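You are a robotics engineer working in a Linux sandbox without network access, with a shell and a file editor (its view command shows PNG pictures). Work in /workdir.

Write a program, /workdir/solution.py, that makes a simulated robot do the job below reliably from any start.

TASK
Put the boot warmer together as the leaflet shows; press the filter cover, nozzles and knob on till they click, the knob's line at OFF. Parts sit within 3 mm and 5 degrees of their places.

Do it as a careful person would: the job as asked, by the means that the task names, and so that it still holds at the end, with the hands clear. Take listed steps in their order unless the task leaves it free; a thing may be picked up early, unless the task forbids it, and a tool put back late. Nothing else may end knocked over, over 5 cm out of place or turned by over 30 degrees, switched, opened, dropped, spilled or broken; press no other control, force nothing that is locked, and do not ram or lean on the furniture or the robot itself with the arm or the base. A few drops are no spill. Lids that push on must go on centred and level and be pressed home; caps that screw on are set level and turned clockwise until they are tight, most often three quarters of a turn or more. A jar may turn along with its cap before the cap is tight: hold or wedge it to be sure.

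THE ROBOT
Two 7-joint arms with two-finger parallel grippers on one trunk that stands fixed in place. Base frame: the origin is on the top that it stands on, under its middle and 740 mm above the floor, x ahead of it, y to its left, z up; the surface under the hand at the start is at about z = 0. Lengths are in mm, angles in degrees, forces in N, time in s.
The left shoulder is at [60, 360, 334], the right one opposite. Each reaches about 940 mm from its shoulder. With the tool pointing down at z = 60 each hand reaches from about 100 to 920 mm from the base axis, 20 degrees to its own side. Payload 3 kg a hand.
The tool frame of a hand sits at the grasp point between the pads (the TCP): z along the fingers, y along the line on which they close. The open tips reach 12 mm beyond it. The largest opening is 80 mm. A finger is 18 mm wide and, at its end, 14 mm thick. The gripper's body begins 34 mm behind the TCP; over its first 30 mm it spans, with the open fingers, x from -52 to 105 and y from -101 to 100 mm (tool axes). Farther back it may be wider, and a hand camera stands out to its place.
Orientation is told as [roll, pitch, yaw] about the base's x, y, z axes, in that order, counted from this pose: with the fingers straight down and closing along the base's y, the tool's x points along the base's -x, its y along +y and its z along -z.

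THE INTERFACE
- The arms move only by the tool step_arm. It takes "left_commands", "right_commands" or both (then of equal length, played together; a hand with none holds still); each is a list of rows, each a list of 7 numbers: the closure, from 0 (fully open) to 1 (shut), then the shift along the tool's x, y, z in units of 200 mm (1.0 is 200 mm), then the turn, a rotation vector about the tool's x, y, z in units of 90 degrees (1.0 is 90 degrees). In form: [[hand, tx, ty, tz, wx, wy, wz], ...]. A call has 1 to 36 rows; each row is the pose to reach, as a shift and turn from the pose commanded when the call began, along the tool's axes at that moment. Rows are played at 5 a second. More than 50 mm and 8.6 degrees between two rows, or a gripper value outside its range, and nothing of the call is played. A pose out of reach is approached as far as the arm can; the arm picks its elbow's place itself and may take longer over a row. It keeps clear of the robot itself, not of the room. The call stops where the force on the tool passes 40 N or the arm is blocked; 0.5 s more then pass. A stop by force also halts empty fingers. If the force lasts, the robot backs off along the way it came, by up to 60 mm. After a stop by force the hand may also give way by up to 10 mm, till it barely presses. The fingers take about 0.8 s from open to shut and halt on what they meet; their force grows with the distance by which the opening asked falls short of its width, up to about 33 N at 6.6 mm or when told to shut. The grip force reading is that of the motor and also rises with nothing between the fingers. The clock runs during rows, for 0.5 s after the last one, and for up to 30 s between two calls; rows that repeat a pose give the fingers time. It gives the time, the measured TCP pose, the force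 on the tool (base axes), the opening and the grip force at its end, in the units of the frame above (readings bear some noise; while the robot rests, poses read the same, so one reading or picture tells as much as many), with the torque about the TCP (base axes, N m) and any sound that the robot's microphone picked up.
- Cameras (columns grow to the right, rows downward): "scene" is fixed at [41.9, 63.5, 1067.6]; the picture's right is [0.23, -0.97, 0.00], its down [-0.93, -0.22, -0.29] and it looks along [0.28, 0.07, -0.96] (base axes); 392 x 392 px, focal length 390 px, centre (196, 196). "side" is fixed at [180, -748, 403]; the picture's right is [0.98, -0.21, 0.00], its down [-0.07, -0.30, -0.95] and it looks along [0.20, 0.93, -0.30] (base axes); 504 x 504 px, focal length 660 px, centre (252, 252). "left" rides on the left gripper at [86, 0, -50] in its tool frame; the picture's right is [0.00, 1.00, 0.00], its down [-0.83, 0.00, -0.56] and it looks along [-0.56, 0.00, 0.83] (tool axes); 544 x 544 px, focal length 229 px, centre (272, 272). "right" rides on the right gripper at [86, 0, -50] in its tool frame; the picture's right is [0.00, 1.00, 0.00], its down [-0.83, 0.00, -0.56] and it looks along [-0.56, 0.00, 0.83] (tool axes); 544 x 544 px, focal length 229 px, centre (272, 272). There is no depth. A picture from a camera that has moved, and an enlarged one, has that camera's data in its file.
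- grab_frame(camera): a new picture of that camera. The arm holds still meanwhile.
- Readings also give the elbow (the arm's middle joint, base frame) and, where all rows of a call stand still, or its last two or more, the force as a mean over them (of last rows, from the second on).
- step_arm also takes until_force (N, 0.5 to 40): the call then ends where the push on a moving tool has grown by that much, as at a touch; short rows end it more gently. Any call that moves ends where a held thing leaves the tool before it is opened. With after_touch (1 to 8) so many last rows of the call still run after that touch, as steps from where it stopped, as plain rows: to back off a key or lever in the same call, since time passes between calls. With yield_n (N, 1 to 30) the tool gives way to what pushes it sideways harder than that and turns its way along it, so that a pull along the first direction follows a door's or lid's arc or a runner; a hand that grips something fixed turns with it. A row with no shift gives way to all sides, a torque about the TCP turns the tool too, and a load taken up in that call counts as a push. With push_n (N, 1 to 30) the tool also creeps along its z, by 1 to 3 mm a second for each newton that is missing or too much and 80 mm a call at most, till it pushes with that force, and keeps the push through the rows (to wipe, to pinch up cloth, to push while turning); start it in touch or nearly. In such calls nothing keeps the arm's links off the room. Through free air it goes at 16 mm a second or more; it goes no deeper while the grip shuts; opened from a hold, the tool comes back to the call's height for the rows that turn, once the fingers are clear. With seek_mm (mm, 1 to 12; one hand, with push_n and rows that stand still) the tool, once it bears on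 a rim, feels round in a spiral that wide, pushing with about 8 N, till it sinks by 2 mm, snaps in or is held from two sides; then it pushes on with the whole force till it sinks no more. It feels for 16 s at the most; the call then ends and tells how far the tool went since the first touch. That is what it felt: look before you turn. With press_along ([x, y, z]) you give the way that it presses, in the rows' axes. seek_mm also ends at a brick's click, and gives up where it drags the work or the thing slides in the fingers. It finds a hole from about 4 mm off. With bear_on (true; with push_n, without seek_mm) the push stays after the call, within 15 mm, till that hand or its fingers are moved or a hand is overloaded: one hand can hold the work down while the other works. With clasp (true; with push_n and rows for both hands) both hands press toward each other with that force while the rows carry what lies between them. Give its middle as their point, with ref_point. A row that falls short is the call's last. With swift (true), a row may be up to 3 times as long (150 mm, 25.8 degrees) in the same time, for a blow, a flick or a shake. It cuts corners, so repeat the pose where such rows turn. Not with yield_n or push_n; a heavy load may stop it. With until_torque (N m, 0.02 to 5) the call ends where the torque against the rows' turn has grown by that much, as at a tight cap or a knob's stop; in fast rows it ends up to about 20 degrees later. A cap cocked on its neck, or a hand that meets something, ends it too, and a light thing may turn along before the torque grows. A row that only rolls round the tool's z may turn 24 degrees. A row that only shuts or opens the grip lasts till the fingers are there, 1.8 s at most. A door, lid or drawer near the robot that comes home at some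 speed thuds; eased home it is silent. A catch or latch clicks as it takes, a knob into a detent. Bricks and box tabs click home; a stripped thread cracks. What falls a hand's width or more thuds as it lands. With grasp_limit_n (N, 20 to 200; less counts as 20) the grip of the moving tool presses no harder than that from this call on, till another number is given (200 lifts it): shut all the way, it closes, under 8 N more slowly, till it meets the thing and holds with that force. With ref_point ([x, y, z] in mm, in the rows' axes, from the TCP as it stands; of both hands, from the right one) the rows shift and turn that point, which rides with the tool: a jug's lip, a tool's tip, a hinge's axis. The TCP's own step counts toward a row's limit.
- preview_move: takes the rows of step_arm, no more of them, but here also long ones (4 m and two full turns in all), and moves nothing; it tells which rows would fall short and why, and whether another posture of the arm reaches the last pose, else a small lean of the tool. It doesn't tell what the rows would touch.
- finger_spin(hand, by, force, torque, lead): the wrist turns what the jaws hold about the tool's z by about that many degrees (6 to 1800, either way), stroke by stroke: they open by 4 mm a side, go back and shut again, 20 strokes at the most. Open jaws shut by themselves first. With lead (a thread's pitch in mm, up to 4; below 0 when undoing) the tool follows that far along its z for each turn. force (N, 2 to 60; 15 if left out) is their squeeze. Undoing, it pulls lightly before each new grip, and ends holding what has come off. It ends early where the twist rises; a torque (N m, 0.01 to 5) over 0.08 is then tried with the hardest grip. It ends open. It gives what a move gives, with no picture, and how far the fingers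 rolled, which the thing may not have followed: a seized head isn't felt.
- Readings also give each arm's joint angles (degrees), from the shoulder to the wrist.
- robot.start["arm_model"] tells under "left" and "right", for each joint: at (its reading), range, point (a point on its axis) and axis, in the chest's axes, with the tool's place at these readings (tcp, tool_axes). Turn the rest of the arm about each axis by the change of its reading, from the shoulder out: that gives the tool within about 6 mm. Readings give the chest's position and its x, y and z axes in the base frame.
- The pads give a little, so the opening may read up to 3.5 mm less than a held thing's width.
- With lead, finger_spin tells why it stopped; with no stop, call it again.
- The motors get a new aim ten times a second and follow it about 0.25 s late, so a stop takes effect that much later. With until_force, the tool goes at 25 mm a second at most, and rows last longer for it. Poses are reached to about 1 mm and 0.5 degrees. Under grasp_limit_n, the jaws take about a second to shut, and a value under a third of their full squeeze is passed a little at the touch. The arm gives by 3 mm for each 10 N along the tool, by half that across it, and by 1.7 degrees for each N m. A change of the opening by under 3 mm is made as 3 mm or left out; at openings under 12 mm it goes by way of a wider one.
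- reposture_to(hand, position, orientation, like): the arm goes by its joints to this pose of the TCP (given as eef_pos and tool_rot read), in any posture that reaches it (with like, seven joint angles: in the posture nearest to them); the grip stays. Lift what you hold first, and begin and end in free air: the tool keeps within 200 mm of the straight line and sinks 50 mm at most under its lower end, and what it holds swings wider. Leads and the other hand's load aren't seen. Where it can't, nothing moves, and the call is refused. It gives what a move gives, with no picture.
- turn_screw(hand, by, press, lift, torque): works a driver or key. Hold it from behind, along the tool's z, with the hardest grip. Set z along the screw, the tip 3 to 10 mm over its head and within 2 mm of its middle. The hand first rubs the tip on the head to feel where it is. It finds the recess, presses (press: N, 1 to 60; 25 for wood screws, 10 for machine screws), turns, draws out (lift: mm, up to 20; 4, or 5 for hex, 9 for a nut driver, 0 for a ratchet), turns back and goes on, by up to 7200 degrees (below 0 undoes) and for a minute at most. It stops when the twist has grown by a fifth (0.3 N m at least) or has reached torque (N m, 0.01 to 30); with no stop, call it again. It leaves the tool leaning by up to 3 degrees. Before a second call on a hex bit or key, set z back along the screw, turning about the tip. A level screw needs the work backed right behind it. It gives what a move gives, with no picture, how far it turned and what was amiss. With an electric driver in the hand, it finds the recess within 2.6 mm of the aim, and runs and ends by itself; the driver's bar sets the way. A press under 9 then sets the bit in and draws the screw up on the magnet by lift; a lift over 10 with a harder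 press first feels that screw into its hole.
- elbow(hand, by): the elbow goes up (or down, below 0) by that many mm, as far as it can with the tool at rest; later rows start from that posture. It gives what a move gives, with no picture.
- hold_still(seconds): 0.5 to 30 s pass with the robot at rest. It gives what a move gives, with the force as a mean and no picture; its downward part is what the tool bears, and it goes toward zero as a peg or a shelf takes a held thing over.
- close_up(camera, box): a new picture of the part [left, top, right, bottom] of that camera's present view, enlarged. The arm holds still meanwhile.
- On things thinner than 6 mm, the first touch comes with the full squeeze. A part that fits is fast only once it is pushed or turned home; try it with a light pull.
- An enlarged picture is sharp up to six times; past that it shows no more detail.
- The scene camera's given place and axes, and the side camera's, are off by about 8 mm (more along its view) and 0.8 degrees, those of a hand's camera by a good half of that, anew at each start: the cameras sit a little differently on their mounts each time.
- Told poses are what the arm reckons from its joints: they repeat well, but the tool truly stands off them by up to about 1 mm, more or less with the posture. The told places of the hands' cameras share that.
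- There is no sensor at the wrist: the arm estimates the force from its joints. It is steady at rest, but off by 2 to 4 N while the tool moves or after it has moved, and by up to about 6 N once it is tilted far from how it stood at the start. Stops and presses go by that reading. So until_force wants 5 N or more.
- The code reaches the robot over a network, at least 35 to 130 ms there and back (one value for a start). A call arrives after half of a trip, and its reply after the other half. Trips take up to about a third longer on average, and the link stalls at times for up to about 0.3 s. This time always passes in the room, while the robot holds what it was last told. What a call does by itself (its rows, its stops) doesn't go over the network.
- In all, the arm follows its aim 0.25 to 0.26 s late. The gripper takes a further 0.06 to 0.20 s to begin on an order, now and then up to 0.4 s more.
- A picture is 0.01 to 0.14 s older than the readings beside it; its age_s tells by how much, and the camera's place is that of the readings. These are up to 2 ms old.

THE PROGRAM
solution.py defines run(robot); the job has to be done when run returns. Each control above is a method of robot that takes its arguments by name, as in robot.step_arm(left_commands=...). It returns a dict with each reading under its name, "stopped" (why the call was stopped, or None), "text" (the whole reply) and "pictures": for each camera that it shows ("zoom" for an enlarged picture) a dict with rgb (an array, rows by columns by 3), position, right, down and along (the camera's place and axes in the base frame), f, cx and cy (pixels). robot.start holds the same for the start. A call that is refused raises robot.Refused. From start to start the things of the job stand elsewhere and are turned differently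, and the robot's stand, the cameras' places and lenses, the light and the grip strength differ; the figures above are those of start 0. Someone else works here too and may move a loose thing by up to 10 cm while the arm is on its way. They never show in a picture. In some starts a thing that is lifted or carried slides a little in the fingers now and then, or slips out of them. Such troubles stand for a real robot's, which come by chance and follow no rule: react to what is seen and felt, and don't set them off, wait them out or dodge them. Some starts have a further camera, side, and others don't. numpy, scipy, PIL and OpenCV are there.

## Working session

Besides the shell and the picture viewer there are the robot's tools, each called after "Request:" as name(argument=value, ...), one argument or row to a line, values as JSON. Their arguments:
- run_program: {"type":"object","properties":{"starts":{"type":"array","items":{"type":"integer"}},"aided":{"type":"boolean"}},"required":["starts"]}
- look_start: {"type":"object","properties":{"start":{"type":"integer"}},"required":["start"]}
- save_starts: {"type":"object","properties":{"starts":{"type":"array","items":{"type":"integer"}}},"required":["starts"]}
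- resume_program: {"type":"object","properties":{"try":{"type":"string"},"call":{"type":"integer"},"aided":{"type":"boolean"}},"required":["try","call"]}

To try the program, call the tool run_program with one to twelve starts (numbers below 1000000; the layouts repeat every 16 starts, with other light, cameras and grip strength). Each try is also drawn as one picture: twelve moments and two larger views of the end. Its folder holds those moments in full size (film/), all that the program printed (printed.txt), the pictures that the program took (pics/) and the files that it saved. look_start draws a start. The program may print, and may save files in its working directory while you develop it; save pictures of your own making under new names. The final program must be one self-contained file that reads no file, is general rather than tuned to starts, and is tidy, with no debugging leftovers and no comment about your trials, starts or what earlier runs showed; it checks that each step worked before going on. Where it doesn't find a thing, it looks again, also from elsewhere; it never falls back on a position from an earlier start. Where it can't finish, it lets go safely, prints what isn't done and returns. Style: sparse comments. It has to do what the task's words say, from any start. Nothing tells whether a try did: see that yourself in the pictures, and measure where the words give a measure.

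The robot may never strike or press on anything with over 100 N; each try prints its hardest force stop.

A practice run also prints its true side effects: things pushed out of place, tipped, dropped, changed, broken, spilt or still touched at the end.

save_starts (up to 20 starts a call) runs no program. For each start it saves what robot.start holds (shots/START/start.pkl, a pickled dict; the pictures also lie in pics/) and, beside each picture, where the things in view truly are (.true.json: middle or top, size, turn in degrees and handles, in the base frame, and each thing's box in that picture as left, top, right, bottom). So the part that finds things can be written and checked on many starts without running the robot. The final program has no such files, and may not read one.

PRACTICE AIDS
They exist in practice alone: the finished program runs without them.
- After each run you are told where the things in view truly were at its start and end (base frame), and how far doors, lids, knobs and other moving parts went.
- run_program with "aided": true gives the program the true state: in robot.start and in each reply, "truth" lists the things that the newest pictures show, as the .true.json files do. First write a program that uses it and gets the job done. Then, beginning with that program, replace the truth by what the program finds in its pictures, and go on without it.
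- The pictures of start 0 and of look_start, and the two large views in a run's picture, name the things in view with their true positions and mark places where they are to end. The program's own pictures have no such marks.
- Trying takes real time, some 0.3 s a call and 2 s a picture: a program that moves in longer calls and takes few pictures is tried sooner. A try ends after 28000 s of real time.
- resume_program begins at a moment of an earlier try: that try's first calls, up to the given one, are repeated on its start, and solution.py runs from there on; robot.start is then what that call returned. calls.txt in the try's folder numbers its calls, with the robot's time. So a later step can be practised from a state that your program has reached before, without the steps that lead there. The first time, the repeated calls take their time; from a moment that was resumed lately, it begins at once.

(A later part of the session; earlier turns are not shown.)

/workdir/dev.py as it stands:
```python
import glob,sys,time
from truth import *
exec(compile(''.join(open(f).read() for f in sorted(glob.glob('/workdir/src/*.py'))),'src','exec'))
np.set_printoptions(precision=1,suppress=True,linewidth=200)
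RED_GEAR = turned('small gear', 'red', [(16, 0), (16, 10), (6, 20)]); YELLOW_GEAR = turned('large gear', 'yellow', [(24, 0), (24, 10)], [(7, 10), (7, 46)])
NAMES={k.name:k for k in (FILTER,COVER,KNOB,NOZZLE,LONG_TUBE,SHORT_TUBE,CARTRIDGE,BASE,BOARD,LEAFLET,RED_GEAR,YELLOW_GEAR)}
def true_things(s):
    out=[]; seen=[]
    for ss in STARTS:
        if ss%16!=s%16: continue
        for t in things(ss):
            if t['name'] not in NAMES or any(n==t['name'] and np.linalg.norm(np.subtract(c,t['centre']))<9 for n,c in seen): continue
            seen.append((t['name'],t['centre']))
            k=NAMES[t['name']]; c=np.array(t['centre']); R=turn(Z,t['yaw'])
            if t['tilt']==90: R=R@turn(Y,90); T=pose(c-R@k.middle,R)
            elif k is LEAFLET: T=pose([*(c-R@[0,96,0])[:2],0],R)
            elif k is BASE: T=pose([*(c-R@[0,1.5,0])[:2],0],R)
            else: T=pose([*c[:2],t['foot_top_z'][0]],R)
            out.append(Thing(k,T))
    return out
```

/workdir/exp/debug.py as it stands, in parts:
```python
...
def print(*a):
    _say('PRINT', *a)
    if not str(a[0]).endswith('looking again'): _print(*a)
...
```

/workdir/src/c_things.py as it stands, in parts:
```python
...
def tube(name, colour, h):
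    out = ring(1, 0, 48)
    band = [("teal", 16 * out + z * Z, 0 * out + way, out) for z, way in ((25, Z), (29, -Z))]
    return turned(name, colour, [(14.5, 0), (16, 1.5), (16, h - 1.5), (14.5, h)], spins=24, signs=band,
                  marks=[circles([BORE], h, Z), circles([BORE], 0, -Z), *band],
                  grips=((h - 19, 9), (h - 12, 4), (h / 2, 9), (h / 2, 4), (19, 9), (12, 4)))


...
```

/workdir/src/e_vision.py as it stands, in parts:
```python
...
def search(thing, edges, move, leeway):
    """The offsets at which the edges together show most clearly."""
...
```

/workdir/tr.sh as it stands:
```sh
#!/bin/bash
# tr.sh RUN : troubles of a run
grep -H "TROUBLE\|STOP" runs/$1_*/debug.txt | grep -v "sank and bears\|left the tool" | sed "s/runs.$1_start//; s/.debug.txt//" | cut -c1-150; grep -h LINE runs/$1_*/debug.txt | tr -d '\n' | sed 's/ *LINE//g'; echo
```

Request:
run_program(
  starts=[112,113,114,115,116,118,119,120],
)

```text
start 112: the program ran to its end; ended at 664 s after 489 calls; force stops 0; side effects: none; picture: runs/045_start112/film.png
truly, at the start (base frame, mm): warmer base middle [362.0, 135.0, 43.0], turned -88.0 degrees; long tube middle [215.0, 473.0, 80.0], turned -73.0 degrees; long tube middle [380.0, 480.0, 80.0], turned -34.0 degrees; short tube middle [467.0, 420.0, 50.0], turned -5.0 degrees; short tube middle [485.0, 74.0, 50.0], turned 74.0 degrees; charcoal cartridge middle [233.0, 304.0, 21.0], turned 122.0 degrees; charcoal cartridge middle [275.0, 390.0, 21.0], turned -83.0 degrees; air filter middle [169.0, 231.0, 12.0], turned 66.0 degrees; nozzle middle [355.0, -102.0, 21.0], turned 13.0 degrees; nozzle middle [339.0, -199.0, 21.0], turned 8.0 degrees; nozzle middle [429.0, -97.0, 21.0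], turned -107.0 degrees; nozzle middle [460.0, -220.0, 21.0], turned 50.0 degrees; filter cover middle [188.0, 94.0, 14.0], turned 146.0 degrees; timer knob middle [282.0, -69.0, 10.0], turned -32.0 degrees; leaflet middle [617.0, 115.0, 133.0], turned -90.0 degrees; peg board middle [378.0, 380.0, 18.0], turned -90.0 degrees
truly, at the end (base frame, mm): warmer base middle [363.0, 135.0, 43.0], turned -88.0 degrees; long tube middle [402.0, 181.0, 142.0], turned -132.0 degrees; long tube middle [399.0, 271.0, 142.0], turned -78.0 degrees; short tube middle [407.0, 1.0, 112.0], turned -63.0 degrees; short tube middle [404.0, 91.0, 112.0], turned 166.0 degrees; charcoal cartridge middle [323.0, 61.0, 83.0], turned 92.0 degrees; charcoal cartridge middle [319.0, 205.0, 83.0], turned -88.0 degrees; air filter middle [321.0, 133.0, 74.0], turned 25.0 degrees; nozzle middle [399.0, 271.0, 229.0], turned -46.0 degrees; nozzle middle [407.0, 1.0, 169.0], turned 25.0 degrees; nozzle middle [402.0, 181.0, 229.0], turned -91.0 degrees; nozzle middle [404.0, 91.0, 169.0], turned 76.0 degrees; filter cover middle [321.0, 134.0, 76.0], turned 163.0 degrees; timer knob middle [325.0, 2.0, 73.0], turned -88.0 degrees

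start 113: the program ran to its end; ended at 690 s after 506 calls; force stops 0; side effects: none; picture: runs/045_start113/film.png
truly, at the start (base frame, mm): warmer base middle [359.0, 115.0, 43.0], turned -90.0 degrees; long tube middle [272.0, 324.0, 80.0], turned -13.0 degrees; long tube middle [481.0, 304.0, 80.0], turned 168.0 degrees; short tube middle [379.0, 412.0, 66.0], turned -72.0 degrees; short tube middle [205.0, 487.0, 50.0], turned -143.0 degrees; charcoal cartridge middle [198.0, 390.0, 21.0], turned 131.0 degrees; charcoal cartridge middle [183.0, 137.0, 21.0], turned 87.0 degrees; air filter middle [118.0, -72.0, 12.0], turned 73.0 degrees; nozzle middle [325.0, -111.0, 21.0], turned -95.0 degrees; nozzle middle [376.0, -192.0, 21.0], turned 12.0 degrees; nozzle middle [455.0, -124.0, 21.0], turned 165.0 degrees; nozzle middle [489.0, -208.0, 21.0], turned -115.0 degrees; filter cover middle [225.0, -58.0, 14.0], turned -85.0 degrees; timer knob middle [247.0, -145.0, 10.0], turned -57.0 degrees; leaflet middle [624.0, 110.0, 133.0], turned -90.0 degrees; peg board middle [377.0, 387.0, 18.0], turned -88.0 degrees
truly, at the end (base frame, mm): warmer base middle [359.0, 115.0, 43.0], turned -90.0 degrees; long tube middle [400.0, 161.0, 142.0], turned -73.0 degrees; long tube middle [400.0, 250.0, 142.0], turned 138.0 degrees; short tube middle [400.0, 70.0, 112.0], turned -101.0 degrees; short tube middle [400.0, -20.0, 112.0], turned -158.0 degrees; charcoal cartridge middle [318.0, 44.0, 83.0], turned -90.0 degrees; charcoal cartridge middle [318.0, 187.0, 83.0], turned 90.0 degrees; air filter middle [318.0, 116.0, 74.0], turned 144.0 degrees; nozzle middle [400.0, 250.0, 229.0], turned -35.0 degrees; nozzle middle [400.0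, 70.0, 169.0], turned 57.0 degrees; nozzle middle [400.0, 160.0, 229.0], turned 165.0 degrees; nozzle middle [400.0, -20.0, 169.0], turned -145.0 degrees; filter cover middle [318.0, 115.0, 76.0], turned 20.0 degrees; timer knob middle [318.0, -17.0, 73.0], turned -90.0 degrees

start 114: the program ran to its end; ended at 797 s after 531 calls; force stops 0; side effects: none; picture: runs/045_start114/film.png
truly, at the start (base frame, mm): warmer base middle [359.0, 215.0, 43.0], turned -90.0 degrees; long tube middle [478.0, 468.0, 80.0], turned -31.0 degrees; long tube middle [277.0, 420.0, 80.0], turned -14.0 degrees; short tube middle [479.0, 279.0, 50.0], turned -77.0 degrees; short tube middle [184.0, 357.0, 50.0], turned 84.0 degrees; charcoal cartridge middle [208.0, 452.0, 21.0], turned 48.0 degrees; charcoal cartridge middle [547.0, 500.0, 21.0], turned -6.0 degrees; air filter middle [88.0, 101.0, 12.0], turned -6.0 degrees; nozzle middle [293.0, -6.0, 21.0], turned -153.0 degrees; nozzle middle [339.0, -107.0, 21.0], turned -94.0 degrees; nozzle middle [475.0, -31.0, 21.0], turned 148.0 degrees; nozzle middle [504.0, -130.0, 21.0], turned -45.0 degrees; filter cover middle [164.0, 224.0, 14.0], turned -177.0 degrees; timer knob middle [242.0, -81.0, 10.0], turned 125.0 degrees; leaflet middle [624.0, 208.0, 133.0], turned -90.0 degrees; peg board middle [378.0, 480.0, 18.0], turned -90.0 degrees
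truly, at the end (base frame, mm): warmer base middle [359.0, 215.0, 43.0], turned -90.0 degrees; long tube middle [400.0, 351.0, 142.0], turned -61.0 degrees; long tube middle [400.0, 261.0, 142.0], turned -11.0 degrees; short tube middle [400.0, 170.0, 112.0], turned -101.0 degrees; short tube middle [400.0, 80.0, 112.0], turned 52.0 degrees; charcoal cartridge middle [318.0, 143.0, 83.0], turned -90.0 degrees; charcoal cartridge middle [318.0, 288.0, 83.0], turned -90.0 degrees; air filter middle [318.0, 216.0, 74.0], turned 23.0 degrees; nozzle middle [400.0, 351.0, 229.0], turned -107.0 degrees; nozzle middle [400.0, 80.0, 169.0], turned -78.0 degrees; nozzle middle [400.0, 260.0, 229.0], turned 133.0 degrees; nozzle middle [400.0, 170.0, 169.0], turned -45.0 degrees; filter cover middle [318.0, 215.0, 76.0], turned 153.0 degrees; timer knob middle [318.0, 83.0, 73.0], turned -90.0 degrees

start 115: the program ran to its end; ended at 650 s after 478 calls; force stops 0; side effects: none; picture: runs/045_start115/film.png
truly, at the start (base frame, mm): warmer base middle [328.0, 132.0, 43.0], turned -91.0 degrees; long tube middle [181.0, 377.0, 80.0], turned 56.0 degrees; long tube middle [254.0, 335.0, 80.0], turned -124.0 degrees; short tube middle [342.0, 489.0, 50.0], turned 127.0 degrees; short tube middle [132.0, 211.0, 50.0], turned 145.0 degrees; charcoal cartridge middle [164.0, 452.0, 21.0], turned 43.0 degrees; charcoal cartridge middle [456.0, 255.0, 21.0], turned -136.0 degrees; air filter middle [157.0, 114.0, 12.0], turned -87.0 degrees; nozzle middle [363.0, -141.0, 21.0], turned -65.0 degrees; nozzle middle [217.0, -211.0, 21.0], turned -65.0 degrees; nozzle middle [476.0, -140.0, 21.0], turned 162.0 degrees; nozzle middle [375.0, -246.0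, 21.0], turned -168.0 degrees; filter cover middle [164.0, -28.0, 14.0], turned 155.0 degrees; timer knob middle [290.0, -90.0, 10.0], turned 82.0 degrees; leaflet middle [617.0, 115.0, 133.0], turned -90.0 degrees; peg board middle [378.0, 380.0, 18.0], turned -90.0 degrees
truly, at the end (base frame, mm): warmer base middle [328.0, 132.0, 43.0], turned -91.0 degrees; long tube middle [369.0, 177.0, 142.0], turned 10.0 degrees; long tube middle [370.0, 266.0, 142.0], turned -125.0 degrees; short tube middle [368.0, 87.0, 112.0], turned 126.0 degrees; short tube middle [367.0, -3.0, 112.0], turned 101.0 degrees; charcoal cartridge middle [285.0, 61.0, 83.0], turned -90.0 degrees; charcoal cartridge middle [287.0, 204.0, 83.0], turned 90.0 degrees; air filter middle [287.0, 133.0, 74.0], turned -64.0 degrees; nozzle middle [368.0, 87.0, 169.0], turned -56.0 degrees; nozzle middle [369.0, 177.0, 229.0], turned -21.0 degrees; nozzle middle [367.0, -3.0, 169.0], turned 177.0 degrees; nozzle middle [370.0, 266.0, 229.0], turned -139.0 degrees; filter cover middle [287.0, 132.0, 76.0], turned 169.0 degrees; timer knob middle [285.0, 0.0, 73.0], turned -90.0 degrees

start 116: the program ran to its end; ended at 735 s after 499 calls; force stops 0; side effects: none; picture: runs/045_start116/film.png
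truly, at the start (base frame, mm): warmer base middle [371.0, 233.0, 43.0], turned -91.0 degrees; long tube middle [167.0, 440.0, 80.0], turned 10.0 degrees; long tube middle [352.0, 582.0, 80.0], turned 124.0 degrees; short tube middle [244.0, 377.0, 50.0], turned -100.0 degrees; short tube middle [240.0, 439.0, 50.0], turned -67.0 degrees; charcoal cartridge middle [530.0, 552.0, 21.0], turned -110.0 degrees; charcoal cartridge middle [254.0, 516.0, 21.0], turned -158.0 degrees; air filter middle [183.0, 247.0, 12.0], turned 27.0 degrees; nozzle middle [324.0, 0.0, 21.0], turned 81.0 degrees; nozzle middle [297.0, -110.0, 21.0], turned 78.0 degrees; nozzle middle [407.0, 5.0, 21.0], turned 36.0 degrees; nozzle middle [496.0, -109.0, 21.0], turned -96.0 degrees; filter cover middle [167.0, 159.0, 14.0], turned 17.0 degrees; timer knob middle [150.0, 65.0, 10.0], turned 161.0 degrees; leaflet middle [584.0, 273.0, 133.0], turned -87.0 degrees; small gear middle [358.0, -223.0, 10.0], turned -79.0 degrees
truly, at the end (base frame, mm): warmer base middle [371.0, 233.0, 43.0], turned -91.0 degrees; long tube middle [412.0, 278.0, 142.0], turned -95.0 degrees; long tube middle [413.0, 368.0, 142.0], turned 108.0 degrees; short tube middle [411.0, 188.0, 112.0], turned -101.0 degrees; short tube middle [410.0, 98.0, 112.0], turned -53.0 degrees; charcoal cartridge middle [331.0, 306.0, 83.0], turned 89.0 degrees; charcoal cartridge middle [329.0, 162.0, 83.0], turned 88.0 degrees; air filter middle [329.0, 234.0, 74.0], turned 16.0 degrees; nozzle middle [412.0, 278.0, 229.0], turned 80.0 degrees; nozzle middle [411.0, 188.0, 169.0], turned 92.0 degrees; nozzle middle [413.0, 368.0, 229.0], turned -9.0 degrees; nozzle middle [410.0, 98.0, 169.0], turned -52.0 degrees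; filter cover middle [330.0, 234.0, 76.0], turned 16.0 degrees; timer knob middle [328.0, 102.0, 73.0], turned -90.0 degrees

start 118: the program ran to its end; ended at 783 s after 539 calls; force stops 0; side effects: none; picture: runs/045_start118/film.png
truly, at the start (base frame, mm): warmer base middle [350.0, 396.0, 43.0], turned -88.0 degrees; long tube middle [485.0, 451.0, 80.0], turned -66.0 degrees; long tube middle [199.0, 416.0, 80.0], turned -144.0 degrees; short tube middle [441.0, 763.0, 50.0], turned 175.0 degrees; short tube middle [407.0, 647.0, 50.0], turned 13.0 degrees; charcoal cartridge middle [212.0, 700.0, 21.0], turned 80.0 degrees; charcoal cartridge middle [197.0, 592.0, 21.0], turned 24.0 degrees; air filter middle [103.0, 577.0, 12.0], turned -1.0 degrees; nozzle middle [226.0, 182.0, 21.0], turned -117.0 degrees; nozzle middle [339.0, 53.0, 21.0], turned 51.0 degrees; nozzle middle [376.0, 175.0, 21.0], turned -95.0 degrees; nozzle middle [536.0, 108.0, 21.0], turned 42.0 degrees; filter cover middle [125.0, 220.0, 14.0], turned 85.0 degrees; timer knob middle [207.0, 83.0, 10.0], turned 178.0 degrees; peg board middle [326.0, 671.0, 18.0], turned -93.0 degrees; large gear middle [408.0, -97.0, 23.0], turned -76.0 degrees
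truly, at the end (base frame, mm): warmer base middle [350.0, 396.0, 43.0], turned -88.0 degrees; long tube middle [386.0, 533.0, 142.0], turned -48.0 degrees; long tube middle [389.0, 443.0, 142.0], turned -175.0 degrees; short tube middle [393.0, 353.0, 112.0], turned 87.0 degrees; short tube middle [396.0, 263.0, 112.0], turned -76.0 degrees; charcoal cartridge middle [306.0, 466.0, 83.0], turned 92.0 degrees; charcoal cartridge middle [311.0, 323.0, 83.0], turned -88.0 degrees; air filter middle [309.0, 394.0, 74.0], turned -97.0 degrees; nozzle middle [393.0, 353.0, 169.0], turned -145.0 degrees; nozzle middle [389.0, 443.0, 229.0], turned 143.0 degrees; nozzle middle [386.0, 533.0, 229.0], turned -3.0 degrees; nozzle middle [396.0, 263.0, 169.0], turned 59.0 degrees; filter cover middle [309.0, 395.0, 76.0], turned 42.0 degrees; timer knob middle [314.0, 263.0, 73.0], turned -87.0 degrees

start 119: the program ran to its end; ended at 975 s after 613 calls; force stops 0; side effects: none; picture: runs/045_start119/film.png
truly, at the start (base frame, mm): warmer base middle [359.0, 115.0, 43.0], turned -90.0 degrees; long tube middle [325.0, 379.0, 32.0], turned -93.0 degrees; long tube middle [481.0, 47.0, 80.0], turned 112.0 degrees; short tube middle [155.0, 254.0, 50.0], turned 163.0 degrees; short tube middle [503.0, 448.0, 50.0], turned 48.0 degrees; charcoal cartridge middle [251.0, 422.0, 21.0], turned 68.0 degrees; charcoal cartridge middle [481.0, 205.0, 21.0], turned 110.0 degrees; air filter middle [206.0, 148.0, 12.0], turned -108.0 degrees; nozzle middle [278.0, -92.0, 21.0], turned -99.0 degrees; nozzle middle [152.0, -147.0, 21.0], turned -163.0 degrees; nozzle middle [466.0, -98.0, 21.0], turned -20.0 degrees; nozzle middle [352.0, -188.0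, 21.0], turned -170.0 degrees; filter cover middle [144.0, 12.0, 14.0], turned -115.0 degrees; timer knob middle [68.0, 57.0, 10.0], turned 73.0 degrees; leaflet middle [621.0, 125.0, 133.0], turned -90.0 degrees; peg board middle [378.0, 380.0, 18.0], turned -90.0 degrees
truly, at the end (base frame, mm): warmer base middle [359.0, 115.0, 43.0], turned -90.0 degrees; long tube middle [400.0, 160.0, 142.0], turned -11.0 degrees; long tube middle [400.0, 250.0, 142.0], turned 125.0 degrees; short tube middle [400.0, -20.0, 112.0], turned 178.0 degrees; short tube middle [400.0, 70.0, 112.0], turned -12.0 degrees; charcoal cartridge middle [318.0, 43.0, 83.0], turned -90.0 degrees; charcoal cartridge middle [317.0, 187.0, 83.0], turned 90.0 degrees; air filter middle [317.0, 115.0, 74.0], turned -99.0 degrees; nozzle middle [400.0, 250.0, 229.0], turned -39.0 degrees; nozzle middle [400.0, -20.0, 169.0], turned -134.0 degrees; nozzle middle [400.0, 160.0, 229.0], turned -35.0 degrees; nozzle middle [400.0, 70.0, 169.0], turned -155.0 degrees; filter cover middle [318.0, 115.0, 76.0], turned -85.0 degrees; timer knob middle [318.0, -17.0, 73.0], turned -90.0 degrees

start 120: the program ran to its end; ended at 692 s after 477 calls; force stops 0; side effects: none; picture: runs/045_start120/film.png
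truly, at the start (base frame, mm): warmer base middle [408.0, 124.0, 43.0], turned -91.0 degrees; long tube middle [266.0, 344.0, 80.0], turned 48.0 degrees; long tube middle [233.0, 189.0, 80.0], turned -94.0 degrees; short tube middle [282.0, 483.0, 50.0], turned -100.0 degrees; short tube middle [253.0, 411.0, 50.0], turned -118.0 degrees; charcoal cartridge middle [540.0, 437.0, 21.0], turned -158.0 degrees; charcoal cartridge middle [199.0, 272.0, 21.0], turned 19.0 degrees; air filter middle [125.0, 171.0, 12.0], turned 59.0 degrees; nozzle middle [225.0, -126.0, 21.0], turned 140.0 degrees; nozzle middle [271.0, -209.0, 21.0], turned -73.0 degrees; nozzle middle [362.0, -103.0, 21.0], turned -44.0 degrees; nozzle middle [404.0, -250.0, 21.0], turned -137.0 degrees; filter cover middle [219.0, 49.0, 14.0], turned 131.0 degrees; timer knob middle [175.0, -59.0, 10.0], turned 175.0 degrees; peg board middle [378.0, 380.0, 18.0], turned -90.0 degrees; leaflet middle [609.0, 112.0, 133.0], turned -89.0 degrees
truly, at the end (base frame, mm): warmer base middle [407.0, 120.0, 43.0], turned -91.0 degrees; long tube middle [448.0, 165.0, 142.0], turned 48.0 degrees; long tube middle [449.0, 255.0, 142.0], turned -125.0 degrees; short tube middle [447.0, 75.0, 112.0], turned -160.0 degrees; short tube middle [446.0, -16.0, 112.0], turned 137.0 degrees; charcoal cartridge middle [367.0, 193.0, 83.0], turned 90.0 degrees; charcoal cartridge middle [365.0, 49.0, 83.0], turned 90.0 degrees; air filter middle [366.0, 120.0, 74.0], turned -33.0 degrees; nozzle middle [448.0, 165.0, 229.0], turned -176.0 degrees; nozzle middle [447.0, 75.0, 169.0], turned -43.0 degrees; nozzle middle [449.0, 255.0, 229.0], turned 46.0 degrees; nozzle middle [446.0, -16.0, 169.0], turned -108.0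 degrees; filter cover middle [366.0, 120.0, 76.0], turned 141.0 degrees; timer knob middle [365.0, -12.0, 73.0], turned -92.0 degrees
```

```bash
cd /workdir && export OMP_NUM_THREADS=1; ./tr.sh 045; ls runs/045_start119 | grep -v -E "^v[0-9]|^p[0-9]" | head -20; python3 t_end.py /tmp/a.png runs/045_start119:359:115:-90
```

```text
112:TROUBLE #348 no hold on the nozzle
118:TROUBLE #110 the filter cover seems to have been moved
119:TROUBLE #521 the nozzle does not go in
 0.5 0.5 0.3 1.4 0.4 0.5 0.0 1.1
calls.txt
debug.txt
film
film.png
pics
printed.txt
solution.py
stock053.pkl
stock579.pkl
```

View /tmp/a.png

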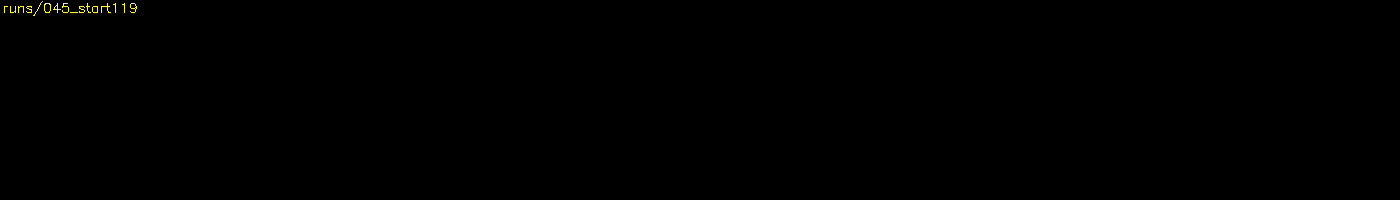

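```bash
cd /workdir && export OMP_NUM_THREADS=1; cat t_end.py; n=$(grep -n "TROUBLE #521" runs/045_start119/debug.txt | cut -d: -f1); sed -n "$((n-62)),$((n+1))p" runs/045_start119/debug.txt | cut -c1-200
```

```text
# t_end.py out  RUNDIR:x:y:yaw ...   crops of the tubes' feet, the cartridges and the knob from the last pictures
from dev import *
import json,os
rows=[]
for arg in sys.argv[2:]:
    d,x,y,yaw=arg.split(':'); R=turn(Z,float(yaw)); base=Thing(BASE,pose(np.array([float(x),float(y),0])-R@[0,1.5,0],R))
    steps=leaflet_steps(); parts=[Thing(s.kind,base.T@s.seat) for s in steps]
    files=[f for f in sorted(glob.glob(f'runs/{d}/pics/*.json'),key=lambda f:int(os.path.basename(f).split('_')[0])) if 'scene' not in f and 'side' not in f and 'true' not in f][-24:]
    views=[]
    for f in files:
        j=json.load(open(f)); j['rgb']=cv2.imread(f[:-5]+'.png'); views.append(View(j,Camera()))
    row=[]
    for part in parts[2:9]:
        h={CARTRIDGE:28,KNOB:20}.get(part.kind,28); c=place(part.T,[0,0,h])[0]; best=[]
        for v in views:
            eye=v.T[:3,3]; way=unit(eye-c); side=unit(way*(1,1,0))
            facing=abs(way@part.T[:3,1]) if part.kind is CARTRIDGE else way[2] if part.kind is KNOB else np.hypot(*way[:2])
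            pts=c+(18*side if part.kind is not KNOB else 0)+np.array([[0,0,0],[0,0,6],[0,0,-3]])
            px=v.project(c[None])[0]; depth=(c-eye)@v.T[:3,2]
            if v.shows(pts,solids_of(parts,part),25).all() and (px[1]-v.centre[1])/v.f<0.3: best.append((facing*min(v.f,700)/depth,v,px,32*v.f/depth))
        best=sorted(best,key=lambda b:-b[0])[:1]
        for _,v,px,r in best:
            up=unit(v.project((c+5*Z)[None])[0]-px); s=r/100; M=np.array([[-up[1]*s,-up[0]*s,0],[up[0]*s,-up[1]*s,0]]); M[:,2]=px-M[:,:2]@(100,100)
            im=cv2.warpAffine(v.rgb,M,(200,200),flags=cv2.INTER_CUBIC|cv2.WARP_INVERSE_MAP); row.append(np.uint8(255*(im/255)**0.75))
        if not best: row.append(np.zeros((200,200,3),np.uint8))
    im=np.ascontiguousarray(np.hstack(row)); cv2.putText(im,d,(2,12),0,.45,(0,255,255)); rows.append(im)
cv2.imwrite(sys.argv[1],np.vstack(rows))
    @450 settle_base warmer base -> [354.9 119.    0. ] by [-3.6  3.9  0. ] [ 0.   0.  -0.5] [0.68, 95.0]
    @450 settle nozzle -> [466.6 -98.3   0. ] by [ 1.5 -0.9  0. ] [0. 0. 0.] [0.86, 95.0]
    @450 settle nozzle -> [276.8 -91.4   0. ] by [-1.1 -1.8  0. ] [0. 0. 0.] [0.57, 90.0]
    @451 settle nozzle -> [467.  -98.3   0. ] by [ 1.9 -0.8  0. ] [0. 0. 0.] [0.95, 91.0]
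  #452 t689.9 step r  [466.7 -97.8  70.5] F [ 0.1 -0.9  1.4] gap 58.0 0.0   
  #453 t692.5 step r {'until_force': 10} [467.4 -98.3  26. ] F [-1.1 -0.6  0.7] gap 58.0 0.0   
  #454 t694.2 step r {'grasp_limit_n': 200} [467.5 -98.6  25.5] F [-0.7 -0.9 -0.1] gap 42.8 27.8   
  #455 t695.8 step r  [467.1 -98.9  80.6] F [-1.  -0.4 -1.1] gap 42.8 28.0   
    @456 settle_held nozzle -> [466.1 -97.3  54.5] by [-0.4  1.4 -0.6] [-0.  -0.1  0. ] 0.81
    @459 settle_held nozzle -> [400.5 159.8 249.9] by [ 0.3 -0.3  0. ] [-0.1 -0.1  0. ] 0.96
  #460 t701.4 step r  [401.  158.5 268.1] F [ 0.2 -0.5  0.4] gap 42.8 28.5   
    @461 settle_base warmer base -> [358.5 115.2   0. ] by [-0.   0.1  0. ] [ 0.   0.  -0.1] [0.68, 880.0]
  #462 t703.3 step r  [400.2 159.1 256.8] F [-0.9 -1.8 -0.4] gap 42.8 28.1   
    @464 settle_held nozzle -> [399.7 160.6 230.7] by [-0.1 -0.1  0. ] [-0.1 -0.1 -0. ] 0.96
    @464 settle long tube -> [398.8 161.2  62. ] by [-1.7  1.1 -0. ] [0. 0. 0.] [0.69, 108.0]
  #465 t705.1 step r  [399.6 159.6 252.9] F [-0.6 -0.8 -0.4] gap 42.8 28.2   
  #466 t707.2 step r {'until_force': 8} [400.2 160.3 239.8] F [-1.2 -1.2 -1.7] gap 42.8 27.6 touch  
  #467 t709.7 step r {'push_n': 29} [401.6 161.6 232.8] F [-1.  -4.2 29.5] gap 42.8 27.8  HEARD snap 
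  #468 t711.6 step r  [401.6 161.6 232.9] F [-0.7 -2.   0.4] gap 58.0 0.1   
  #469 t713.0 step r  [399.7 160.4 256.5] F [-1.3 -0.6 -0.8] gap 58.0 0.0   
== #469 nozzle nozzle [277.9 -89.5  21. ] FIT left tilt 0.0 z 26 cost 8 3 s
  #476 t730.8 step l  [118.  310.5 863.3] F [-1.2  0.8 -0.1] gap 58.0 0.2   
  #480 t736.9 step l  [277.9 -89.4  80.7] F [-1.1  0.3  2.1] gap 58.0 0.0   
    @481 settle_base warmer base -> [357.3 118.8   0. ] by [-1.2  3.6  0. ] [ 0.   0.  -0.9] [0.95, 82.0]
    @481 settle nozzle -> [275.5 -87.6   0. ] by [-2.4  2.   0. ] [0. 0. 0.] [0.75, 73.0]
    @482 settle nozzle -> [275.3 -88.1   0. ] by [-2.6  1.4  0. ] [0. 0. 0.] [0.94, 71.0]
  #483 t738.5 step l  [275.4 -88.9  70.2] F [-0.7  0.8  1.9] gap 58.0 0.0   
  #484 t741.2 step l {'until_force': 10} [275.5 -87.2  25.2] F [-1.1  0.5  3.3] gap 58.0 0.0   
  #485 t742.6 step l {'grasp_limit_n': 200} [275.5 -87.2  25.1] F [-1.1  0.5  3.3] gap 42.8 28.0   
  #486 t744.3 step l  [275.1 -87.4  80.7] F [0.  0.8 1. ] gap 42.8 28.0   
    @487 settle_held nozzle -> [273.6 -87.9  55.4] by [-1.5  0.4 -0.2] [ 0.1 -0.   0. ] 0.96
    @491 settle_held nozzle -> [400.5 251.  250.5] by [-0.2  0.3  0.4] [0.1 0.  0. ] 0.94
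  #492 t750.9 step l  [401.5 249.8 267.1] F [0.  0.1 1.6] gap 42.8 28.2   
    @493 settle_base warmer base -> [355.9 115.3   0. ] by [-2.6  0.2  0. ] [ 0.  0. -0.] [0.47, 380.0]
  #494 t752.7 step l  [399.9 251.3 255.8] F [-0.7  0.7  1.7] gap 42.8 28.4   
    @496 settle_held nozzle -> [398.3 251.3 230.8] by [ 0.2  0.3 -0.1] [ 0.1  0.  -0. ] 0.85
    @496 settle long tube -> [398.1 247.9  62. ] by [ 0.3 -2.5 -0. ] [0. 0. 0.] [0.56, 109.0]
  #497 t754.6 step l  [400.1 247.7 250.6] F [-0.8  0.5  2.2] gap 42.8 28.1   
  #498 t756.0 step l {'until_force': 8} [399.8 247.4 247.3] F [-0.4  0.7  2.2] gap 42.8 27.6 touch  
  #499 t773.3 step l {'push_n': 10, 'seek_mm': 3} [403.3 246.9 247.2] F [-1.9  0.2 10.1] gap 42.8 27.8   [2.7, -0.7, 0.1]
    @500 settle_held nozzle -> [401.4 247.3 222.6] by [-0.2  0.3  0.3] [ 0.1 -0.  -0. ] 0.81
  #501 t775.1 step l  [402.4 247.5 285.4] F [-1.   0.1 -0.1] gap 42.8 28.5   
  #502 t776.4 step l  [399.6 250.1 267. ] F [-1.2 -0.2  0.9] gap 42.8 27.7   
    @503 settle_base warmer base -> [355.8 115.3   0. ] by [-0.1  0.   0. ] [0. 0. 0.] [0.52, 366.0]
  #504 t778.1 step l  [399.  249.9 255. ] F [ 0.1 -0.6  1.7] gap 42.8 27.9   
    @506 settle_held nozzle -> [397.7 250.1 230.4] by [0.4 0.1 0.1] [ 0.1 -0.   0. ] 0.8
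    @506 settle long tube -> [397.5 246.7  62. ] by [-0.1 -3.7 -0. ] [0. 0. 0.] [0.68, 109.0]
  #507 t780.1 step l  [399.5 246.3 251.1] F [-0.4  0.   2.3] gap 42.8 28.3   
  #508 t781.5 step l {'until_force': 8} [399.2 246.2 246.9] F [-0.6  0.5  2.4] gap 42.8 28.0 touch  
  #509 t798.8 step l {'push_n': 10, 'seek_mm': 5} [395.4 248.7 247.3] F [ 1.9  0.3 10.3] gap 42.8 28.2   [-4.7, 2.6, 0.4]
    @510 settle_held nozzle -> [393.9 249.1 222.6] by [-0.2  0.1 -0.1] [ 0.1 -0.   0. ] 0.75
  #511 t800.7 step l  [393.9 249.3 285.4] F [-0.3  0.6  1. ] gap 42.8 28.5   
  #512 t801.9 step l  [399.8 250.  267. ] F [-0.7  0.4  0.5] gap 42.8 28.0   
    @513 settle_base warmer base -> [355.5 115.6   0. ] by [-0.3  0.3  0. ] [ 0.   0.  -0.2] [0.49, 370.0]
  #514 t803.7 step l  [399.5 250.6 255.4] F [-0.6 -0.5  1.7] gap 42.8 28.2   
    @516 settle_held nozzle -> [397.9 251.  230.7] by [-0.1  0.1  0. ] [ 0.1 -0.   0. ] 0.81
    @516 settle long tube -> [398.  248.7  62. ] by [ 0.1 -1.8 -0. ] [0. 0. 0.] [0.6, 109.0]
  #517 t805.7 step l  [399.5 248.2 250.9] F [-0.6  0.   1.9] gap 42.8 28.1   
  #518 t807.2 step l {'until_force': 8} [400.3 248.1 246.7] F [-0.2 -0.1  2.1] gap 42.8 27.9 touch  
  #519 t824.4 step l {'push_n': 10, 'seek_mm': 8} [398.9 253.2 246.5] F [-0.2  0.3  8.6] gap 42.8 28.0   [-1.1, 5.7, 0.0]
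    @520 settle_held nozzle -> [397.4 253.7 221.9] by [0.1 0.  0.1] [0.1 0.  0. ] 0.79
  #521 t826.3 step l  [398.  253.1 284.5] F [-0.6  0.3  0.5] gap 42.8 28.4   
TROUBLE #521 the nozzle does not go in
PRINT the nozzle does not go in; looking again
```

```bash
cd /workdir; n=$(grep -n "TROUBLE #348" runs/045_start112/debug.txt | cut -d: -f1); sed -n "$((n-14)),$((n+8))p" runs/045_start112/debug.txt | cut -c1-260
```

```text
  #336 t433.9 step l {'push_n': 29} [408.3   0.8 172.3] F [-1.9  3.2 27.7] gap 42.9 28.2  HEARD snap 
  #337 t436.6 step l  [408.1   1.7 172.3] F [ 1.7 -0.4  1.8] gap 58.0 0.1   
  #338 t438.0 step l  [407.8   3.3 201.9] F [ 0.1 -0.1  0.7] gap 58.0 0.1   
== #338 nozzle nozzle [ 459.6 -219.9   21. ] FIT left tilt 0.0 z 26 cost 3 5 s
  #339 t444.2 step l  [407.8   3.2 201.8] F [ 0.2 -0.2  0.7] gap 58.0 0.0   
  #343 t449.4 step l  [ 459.7 -219.8   80.5] F [ 1.5 -0.1  1.8] gap 58.0 0.0   
    @344 settle_base warmer base -> [360.  135.1   0. ] by [0. 0. 0.] [0. 0. 0.] [0.0, 0.0]
    @344 settle nozzle -> [429.  -96.4   0. ] by [0.3 0.5 0. ] [0. 0. 0.] [0.86, 59.0]
    @344 settle nozzle -> [ 354.3 -101.5    0. ] by [-0.5  0.8  0. ] [0. 0. 0.] [0.98, 40.0]
    @344 settle nozzle -> [ 459.8 -219.2    0. ] by [0.2 0.7 0. ] [0. 0. 0.] [0.87, 94.0]
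    @345 settle nozzle -> [ 459.8 -219.1    0. ] by [0.2 0.7 0. ] [0. 0. 0.] [0.92, 90.0]
  #346 t450.7 step l  [ 459.6 -218.9   70.1] F [1.2 0.7 2.6] gap 58.0 0.0   
  #347 t453.4 step l {'until_force': 10} [ 460.7 -219.5   25.3] F [1.3 0.7 2.8] gap 58.0 0.0   
  #348 t455.2 step l {'grasp_limit_n': 200} [ 460.4 -219.1   25.5] F [1.2 0.3 1.8] gap 0.0 21.8   
TROUBLE #348 no hold on the nozzle
PRINT no hold on the nozzle; looking again
  #349 t456.9 step l  [ 460.5 -219.1   25.5] F [1.2 0.3 1.8] gap 58.3 0.1   
  #350 t458.5 step l  [ 460.5 -219.1   80.3] F [-0.3 -1.   2. ] gap 58.3 0.0   
STOCK #401 base(361,134,43) leaf(592,115,132) boar(378,380,8) nozz(429,-97,21) nozz(355,-102,21) nozz(514,-259,21)
== #401 nozzle nozzle [ 514.  -258.9   21. ] FIT right tilt 0.0 z 26 cost 3 6 s
  #402 t538.1 step r  [283.1  -4.4 339. ] F [ 2.2  2.3 -1.7] gap 58.3 0.0   
  #405 t542.4 step r  [ 513.9 -258.8   80.8] F [-2.1  1.  -0.8] gap 58.3 0.1   
    @406 settle nozzle -> [428.6 -97.    0. ] by [0. 0. 0.] [0. 0. 0.] [0.0, 0.0]
```

```bash
cd /workdir; export OMP_NUM_THREADS=1; python3 t_end.py /tmp/b.png 045_start119:359:115:-90; n=$(grep -n "TROUBLE #521" runs/045_start119/debug.txt | cut -d: -f1); sed -n "$((n+2)),\$p" runs/045_start119/debug.txt | cut -c1-200; grep -i -E "calib" runs/045_start119/debug.txt | head -3; cat tile.py | head -20; ls runs/045_start119/v{493,496,506}*jpg
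```

```text
    @525 settle_held nozzle -> [521.2 460.   55.3] by [ 1.1 -0.2 -0.5] [ 0.   0.1 -0. ] 0.88
  #526 t833.6 step l  [519.3 461.5  45. ] F [-0.6  0.2  1.9] gap 42.8 28.2   
  #527 t836.0 step l {'until_force': 6} [519.8 461.2  25.4] F [-0.9  0.   1.5] gap 42.8 27.8 touch  
  #528 t838.2 step l  [519.1 461.8  24.3] F [-0.3  0.5  1. ] gap 57.8 0.2   
  #529 t839.8 step l  [519.6 461.4  79.5] F [-1.4  0.1  0.3] gap 57.8 0.1   
STOCK #579 base(358,116,43) leaf(597,125,132) boar(379,381,8) nozz(526,462,21)
== #579 nozzle nozzle [526.  461.8  21. ] FIT left tilt 0.0 z 26 cost 4 0 s
  #585 t921.1 step l  [118.9 310.4 863.7] F [-1.   0.9  1.2] gap 57.8 0.1   
  #589 t927.9 step l  [525.8 461.7  80.2] F [-0.9  0.3  1.2] gap 57.8 0.1   
    @590 settle nozzle -> [521.7 463.    0. ] by [-4.3  1.2  0. ] [0. 0. 0.] [1.0, 94.0]
    @591 settle nozzle -> [521.7 463.1   0. ] by [-4.3  1.3  0. ] [0. 0. 0.] [0.93, 91.0]
  #592 t929.3 step l  [521.5 463.1  71.4] F [-0.4 -0.5  1.6] gap 57.8 0.1   
  #593 t932.0 step l {'until_force': 10} [521.6 463.1  24.5] F [-0.1  0.2  1.9] gap 57.8 0.0   
  #594 t933.7 step l {'grasp_limit_n': 200} [521.6 463.1  24.6] F [-0.3  0.1  2.1] gap 42.8 28.3   
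  #595 t935.3 step l  [521.6 463.1  80. ] F [0.  0.8 1.5] gap 42.8 27.8   
    @596 settle_held nozzle -> [519.9 463.4  55.4] by [-1.7  0.2  0. ] [0.1 0.  0. ] 0.95
    @599 settle_held nozzle -> [399.7 251.4 249.9] by [-0.2  0.2 -0.1] [ 0.1 -0.  -0. ] 0.93
  #600 t940.3 step l  [401.2 250.7 267.4] F [-0.1  0.7  1.6] gap 42.8 28.0   
    @601 settle_base warmer base -> [355.9 114.7   0. ] by [-1.7 -1.2  0. ] [0.  0.  0.4] [0.49, 369.0]
  #602 t942.0 step l  [399.1 248.8 255. ] F [-0.1  0.8  1.4] gap 42.8 27.7   
    @604 settle_held nozzle -> [397.4 249.7 230.6] by [-0.1  0.2  0.3] [0.1 0.  0. ] 0.85
    @604 settle long tube -> [398.7 251.3  62. ] by [ 1.6  1.3 -0. ] [0. 0. 0.] [0.44, 111.0]
  #605 t944.0 step l  [400.3 250.2 250.6] F [-0.2 -0.4  1.4] gap 42.8 28.6   
  #606 t945.4 step l {'until_force': 8} [400.5 250.  246.3] F [-0.2 -0.2  1.4] gap 42.8 28.0 touch  
  #607 t963.2 step l {'push_n': 10, 'seek_mm': 3} [400.4 248.2 236.9] F [-0.2  1.   7.8] gap 42.8 27.8   [-0.4, -2.3, -3.1]
  #608 t965.7 step l {'push_n': 29} [401.7 247.7 232.5] F [-3.   2.4 29.5] gap 42.8 27.5  HEARD snap 
  #609 t968.1 step l  [401.4 247.9 232.6] F [-0.9  1.3  1.8] gap 58.0 0.0   
  #610 t969.5 step l  [399.2 248.3 262.8] F [ 0.6 -0.4  0.8] gap 58.0 0.0   
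import sys,cv2,numpy as np
# tile.py out cols size files...
out,cols,size=sys.argv[1],int(sys.argv[2]),int(sys.argv[3])
ims=[]
for f in sys.argv[4:]:
    im=cv2.imread(f)
    h,w=im.shape[:2]; s=size/max(h,w)
    im=cv2.resize(im,(int(round(w*s)),int(round(h*s))),interpolation=cv2.INTER_AREA if s<1 else cv2.INTER_CUBIC)
    c=np.zeros((size,size,3),np.uint8); c[:im.shape[0],:im.shape[1]]=im
    cv2.putText(c,f.split('/')[-1][:-4],(4,14),0,0.45,(0,255,255),1)
    ims.append(c)
while len(ims)%cols: ims.append(np.zeros_like(ims[0]))
cv2.imwrite(out,np.vstack([np.hstack(ims[i:i+cols]) for i in range(0,len(ims),cols)]))
runs/045_start119/v493_settle_base_base.jpg
runs/045_start119/v496_settle_held_nozz.jpg
runs/045_start119/v496_settle_tube.jpg
runs/045_start119/v506_settle_held_nozz.jpg
runs/045_start119/v506_settle_tube.jpg
```

View /tmp/b.png

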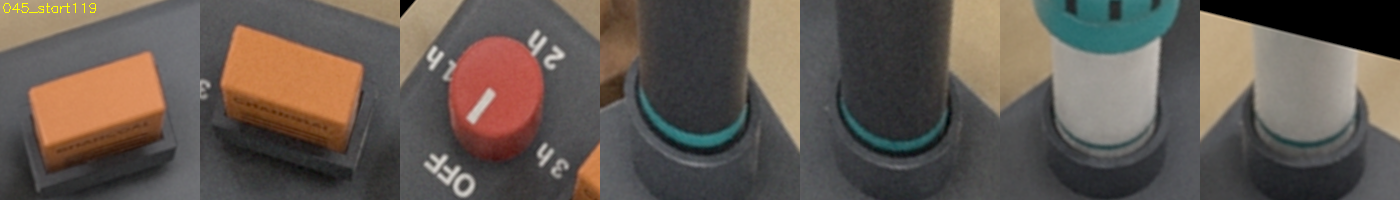

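```bash
cd /workdir/runs/045_start119; python3 ../../tile.py /tmp/a.png 3 520 v493_settle_base_base.jpg v496_settle_tube.jpg v496_settle_held_nozz.jpg v506_settle_tube.jpg v604_settle_tube.jpg v464_settle_tube.jpg; grep -E "settle_base" debug.txt | awk '{print $1,$6,$7,$8,$(NF-1),$NF}' | tr '\n' ';' | cut -c1-2500; grep -E "^==" debug.txt | cut -c1-110
```

```text
@76 [357. 114.3 0. [0.58, 256.0];@87 [357.8 115. 0. [0.61, 537.0];@90 [357.5 114.9 0. [0.64, 569.0];@108 [357.8 115. 0. [0.0, 0.0];@119 [359.2 119. 0. [0.73, 473.0];@122 [359. 119. 0.] [0.72, 455.0];@137 [357.9 115.1 0. [0.91, 173.0];@148 [357.4 115.2 0. [0.7, 349.0];@151 [357.4 115.2 0. [0.67, 376.0];@171 [357. 111.1 0. [0.53, 85.0];@185 [357. 117.8 0. [0.62, 617.0];@188 [356.9 117.9 0. [0.63, 610.0];@223 [360.1 118.9 0. [0.6, 583.0];@226 [360. 118.7 0. [0.63, 556.0];@250 [359.1 115.5 0. [0.73, 554.0];@261 [358.4 115.5 0. [0.77, 470.0];@264 [358.4 115.5 0. [0.74, 633.0];@275 [358.4 113.2 0. [1.0, 1.0];@296 [362.9 115.5 0. [1.0, 1.0];@309 [359.3 116.8 0. [0.94, 216.0];@312 [359.3 117. 0. [0.89, 209.0];@331 [349.2 106.7 0. [0.65, 142.0];@343 [357.8 119.2 0. [0.61, 457.0];@346 [357.8 117.9 0. [0.57, 670.0];@361 [360.2 119.2 0. [1.0, 3.0];@373 [357.6 115.3 0. [0.75, 679.0];@376 [357.7 115.5 0. [0.77, 684.0];@394 [357.6 115.3 0. [0.0, 0.0];@405 [358.7 118.4 0. [0.71, 648.0];@423 [360.9 115.5 0. [0.44, 88.0];@435 [358.5 115.1 0. [0.63, 630.0];@450 [354.9 119. 0. [0.68, 95.0];@461 [358.5 115.2 0. [0.68, 880.0];@481 [357.3 118.8 0. [0.95, 82.0];@493 [355.9 115.3 0. [0.47, 380.0];@503 [355.8 115.3 0. [0.52, 366.0];@513 [355.5 115.6 0. [0.49, 370.0];@601 [355.9 114.7 0. [0.49, 369.0];
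== #67 air filter air filter [206.4 149.9  12. ] FIT right tilt 0.0 z 28 cost 9 3 s
== #98 filter cover filter cover [143.4  14.5  14. ] FIT left tilt 0.0 z 21 cost 6 1 s
== #127 charcoal cartridge charcoal cartridge [481.8 205.8  21. ] FIT right tilt 15.0 z 35 cost 18 3 s
== #159 charcoal cartridge charcoal cartridge [252.  422.7  21. ] FIT left tilt 45.0 z 42 cost 21 2 s
== #202 timer knob timer knob [69.1 58.1 10. ] FIT left tilt 45.0 z 21 cost 26 2 s
== #239 long tube long tube [480.7  47.3  80. ] FIT right tilt 0.0 z 144 cost 1 3 s
== #270 long tube long tube [324.2 379.3  32. ] ASIDE [ 87.6 160.4  16. ] tip 0 right tilt 82.5 z 19 cost 104 
== #290 long tube long tube [139.4 100.4  16. ] FIT right tilt 90.0 z 141 cost 36 1 s
== #318 short tube short tube [503.8 450.2  50. ] FIT left tilt 0.0 z 84 cost 4 6 s
== #352 short tube short tube [154.6 256.2  50. ] FIT right tilt 45.0 z 83 cost 15 6 s
== #382 nozzle nozzle [ 151.2 -144.9   21. ] FIT left tilt 0.0 z 26 cost 4 6 s
== #414 nozzle nozzle [ 351.  -185.8   21. ] FIT right tilt 0.0 z 26 cost 5 5 s
== #444 nozzle nozzle [465.1 -97.5  21. ] FIT right tilt 0.0 z 26 cost 7 5 s
== #469 nozzle nozzle [277.9 -89.5  21. ] FIT left tilt 0.0 z 26 cost 8 3 s
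== #579 nozzle nozzle [526.  461.8  21. ] FIT left tilt 0.0 z 26 cost 4 0 s
```

View /tmp/a.png

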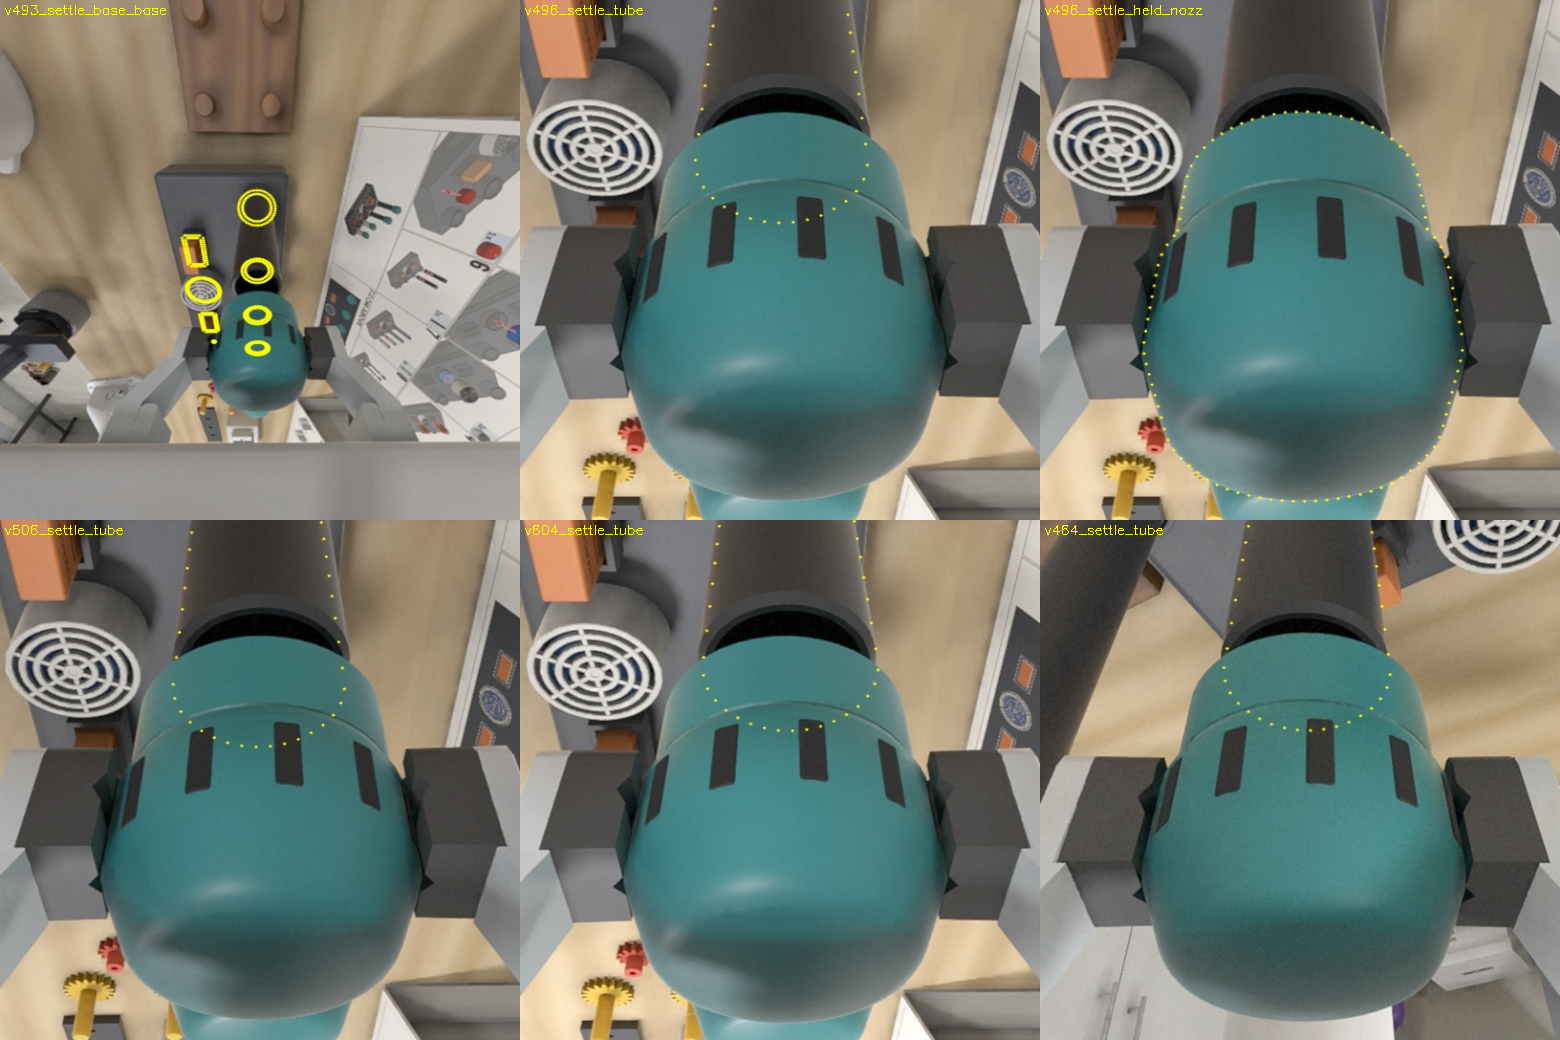

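```bash
cd /workdir; cat > t_seek.py <<'E'
import sys,glob,re,collections
n=collections.Counter(); 
for pat in sys.argv[1:]:
  for f in sorted(glob.glob(f'runs/{pat}_*/debug.txt')):
    cur=None; 
    for line in list(open(f))+['== #0 end end']:
        if line.startswith('== '):
            if cur: n[cur,seeks]+=1; 
            if cur and seeks>1: print(f,head[:60],seeks)
            head=line; cur=re.match(r'== #\d+ (.*?) ?\1',line); cur=cur.group(1) if cur and ' FIT ' in line else None; seeks=0
            if cur=='nozzle': cur+=' ?'
        elif 'seek_mm' in line: seeks+=1
        elif cur and cur.endswith('?') and re.search(r'settle (long|short) tube.* 62\.',line): cur=cur[:-1]+re.search('long|short',line).group(0)
for k in sorted(n): print(k,n[k])
E
python3 t_seek.py 042 043 044 045
```

```text
(no output)
```

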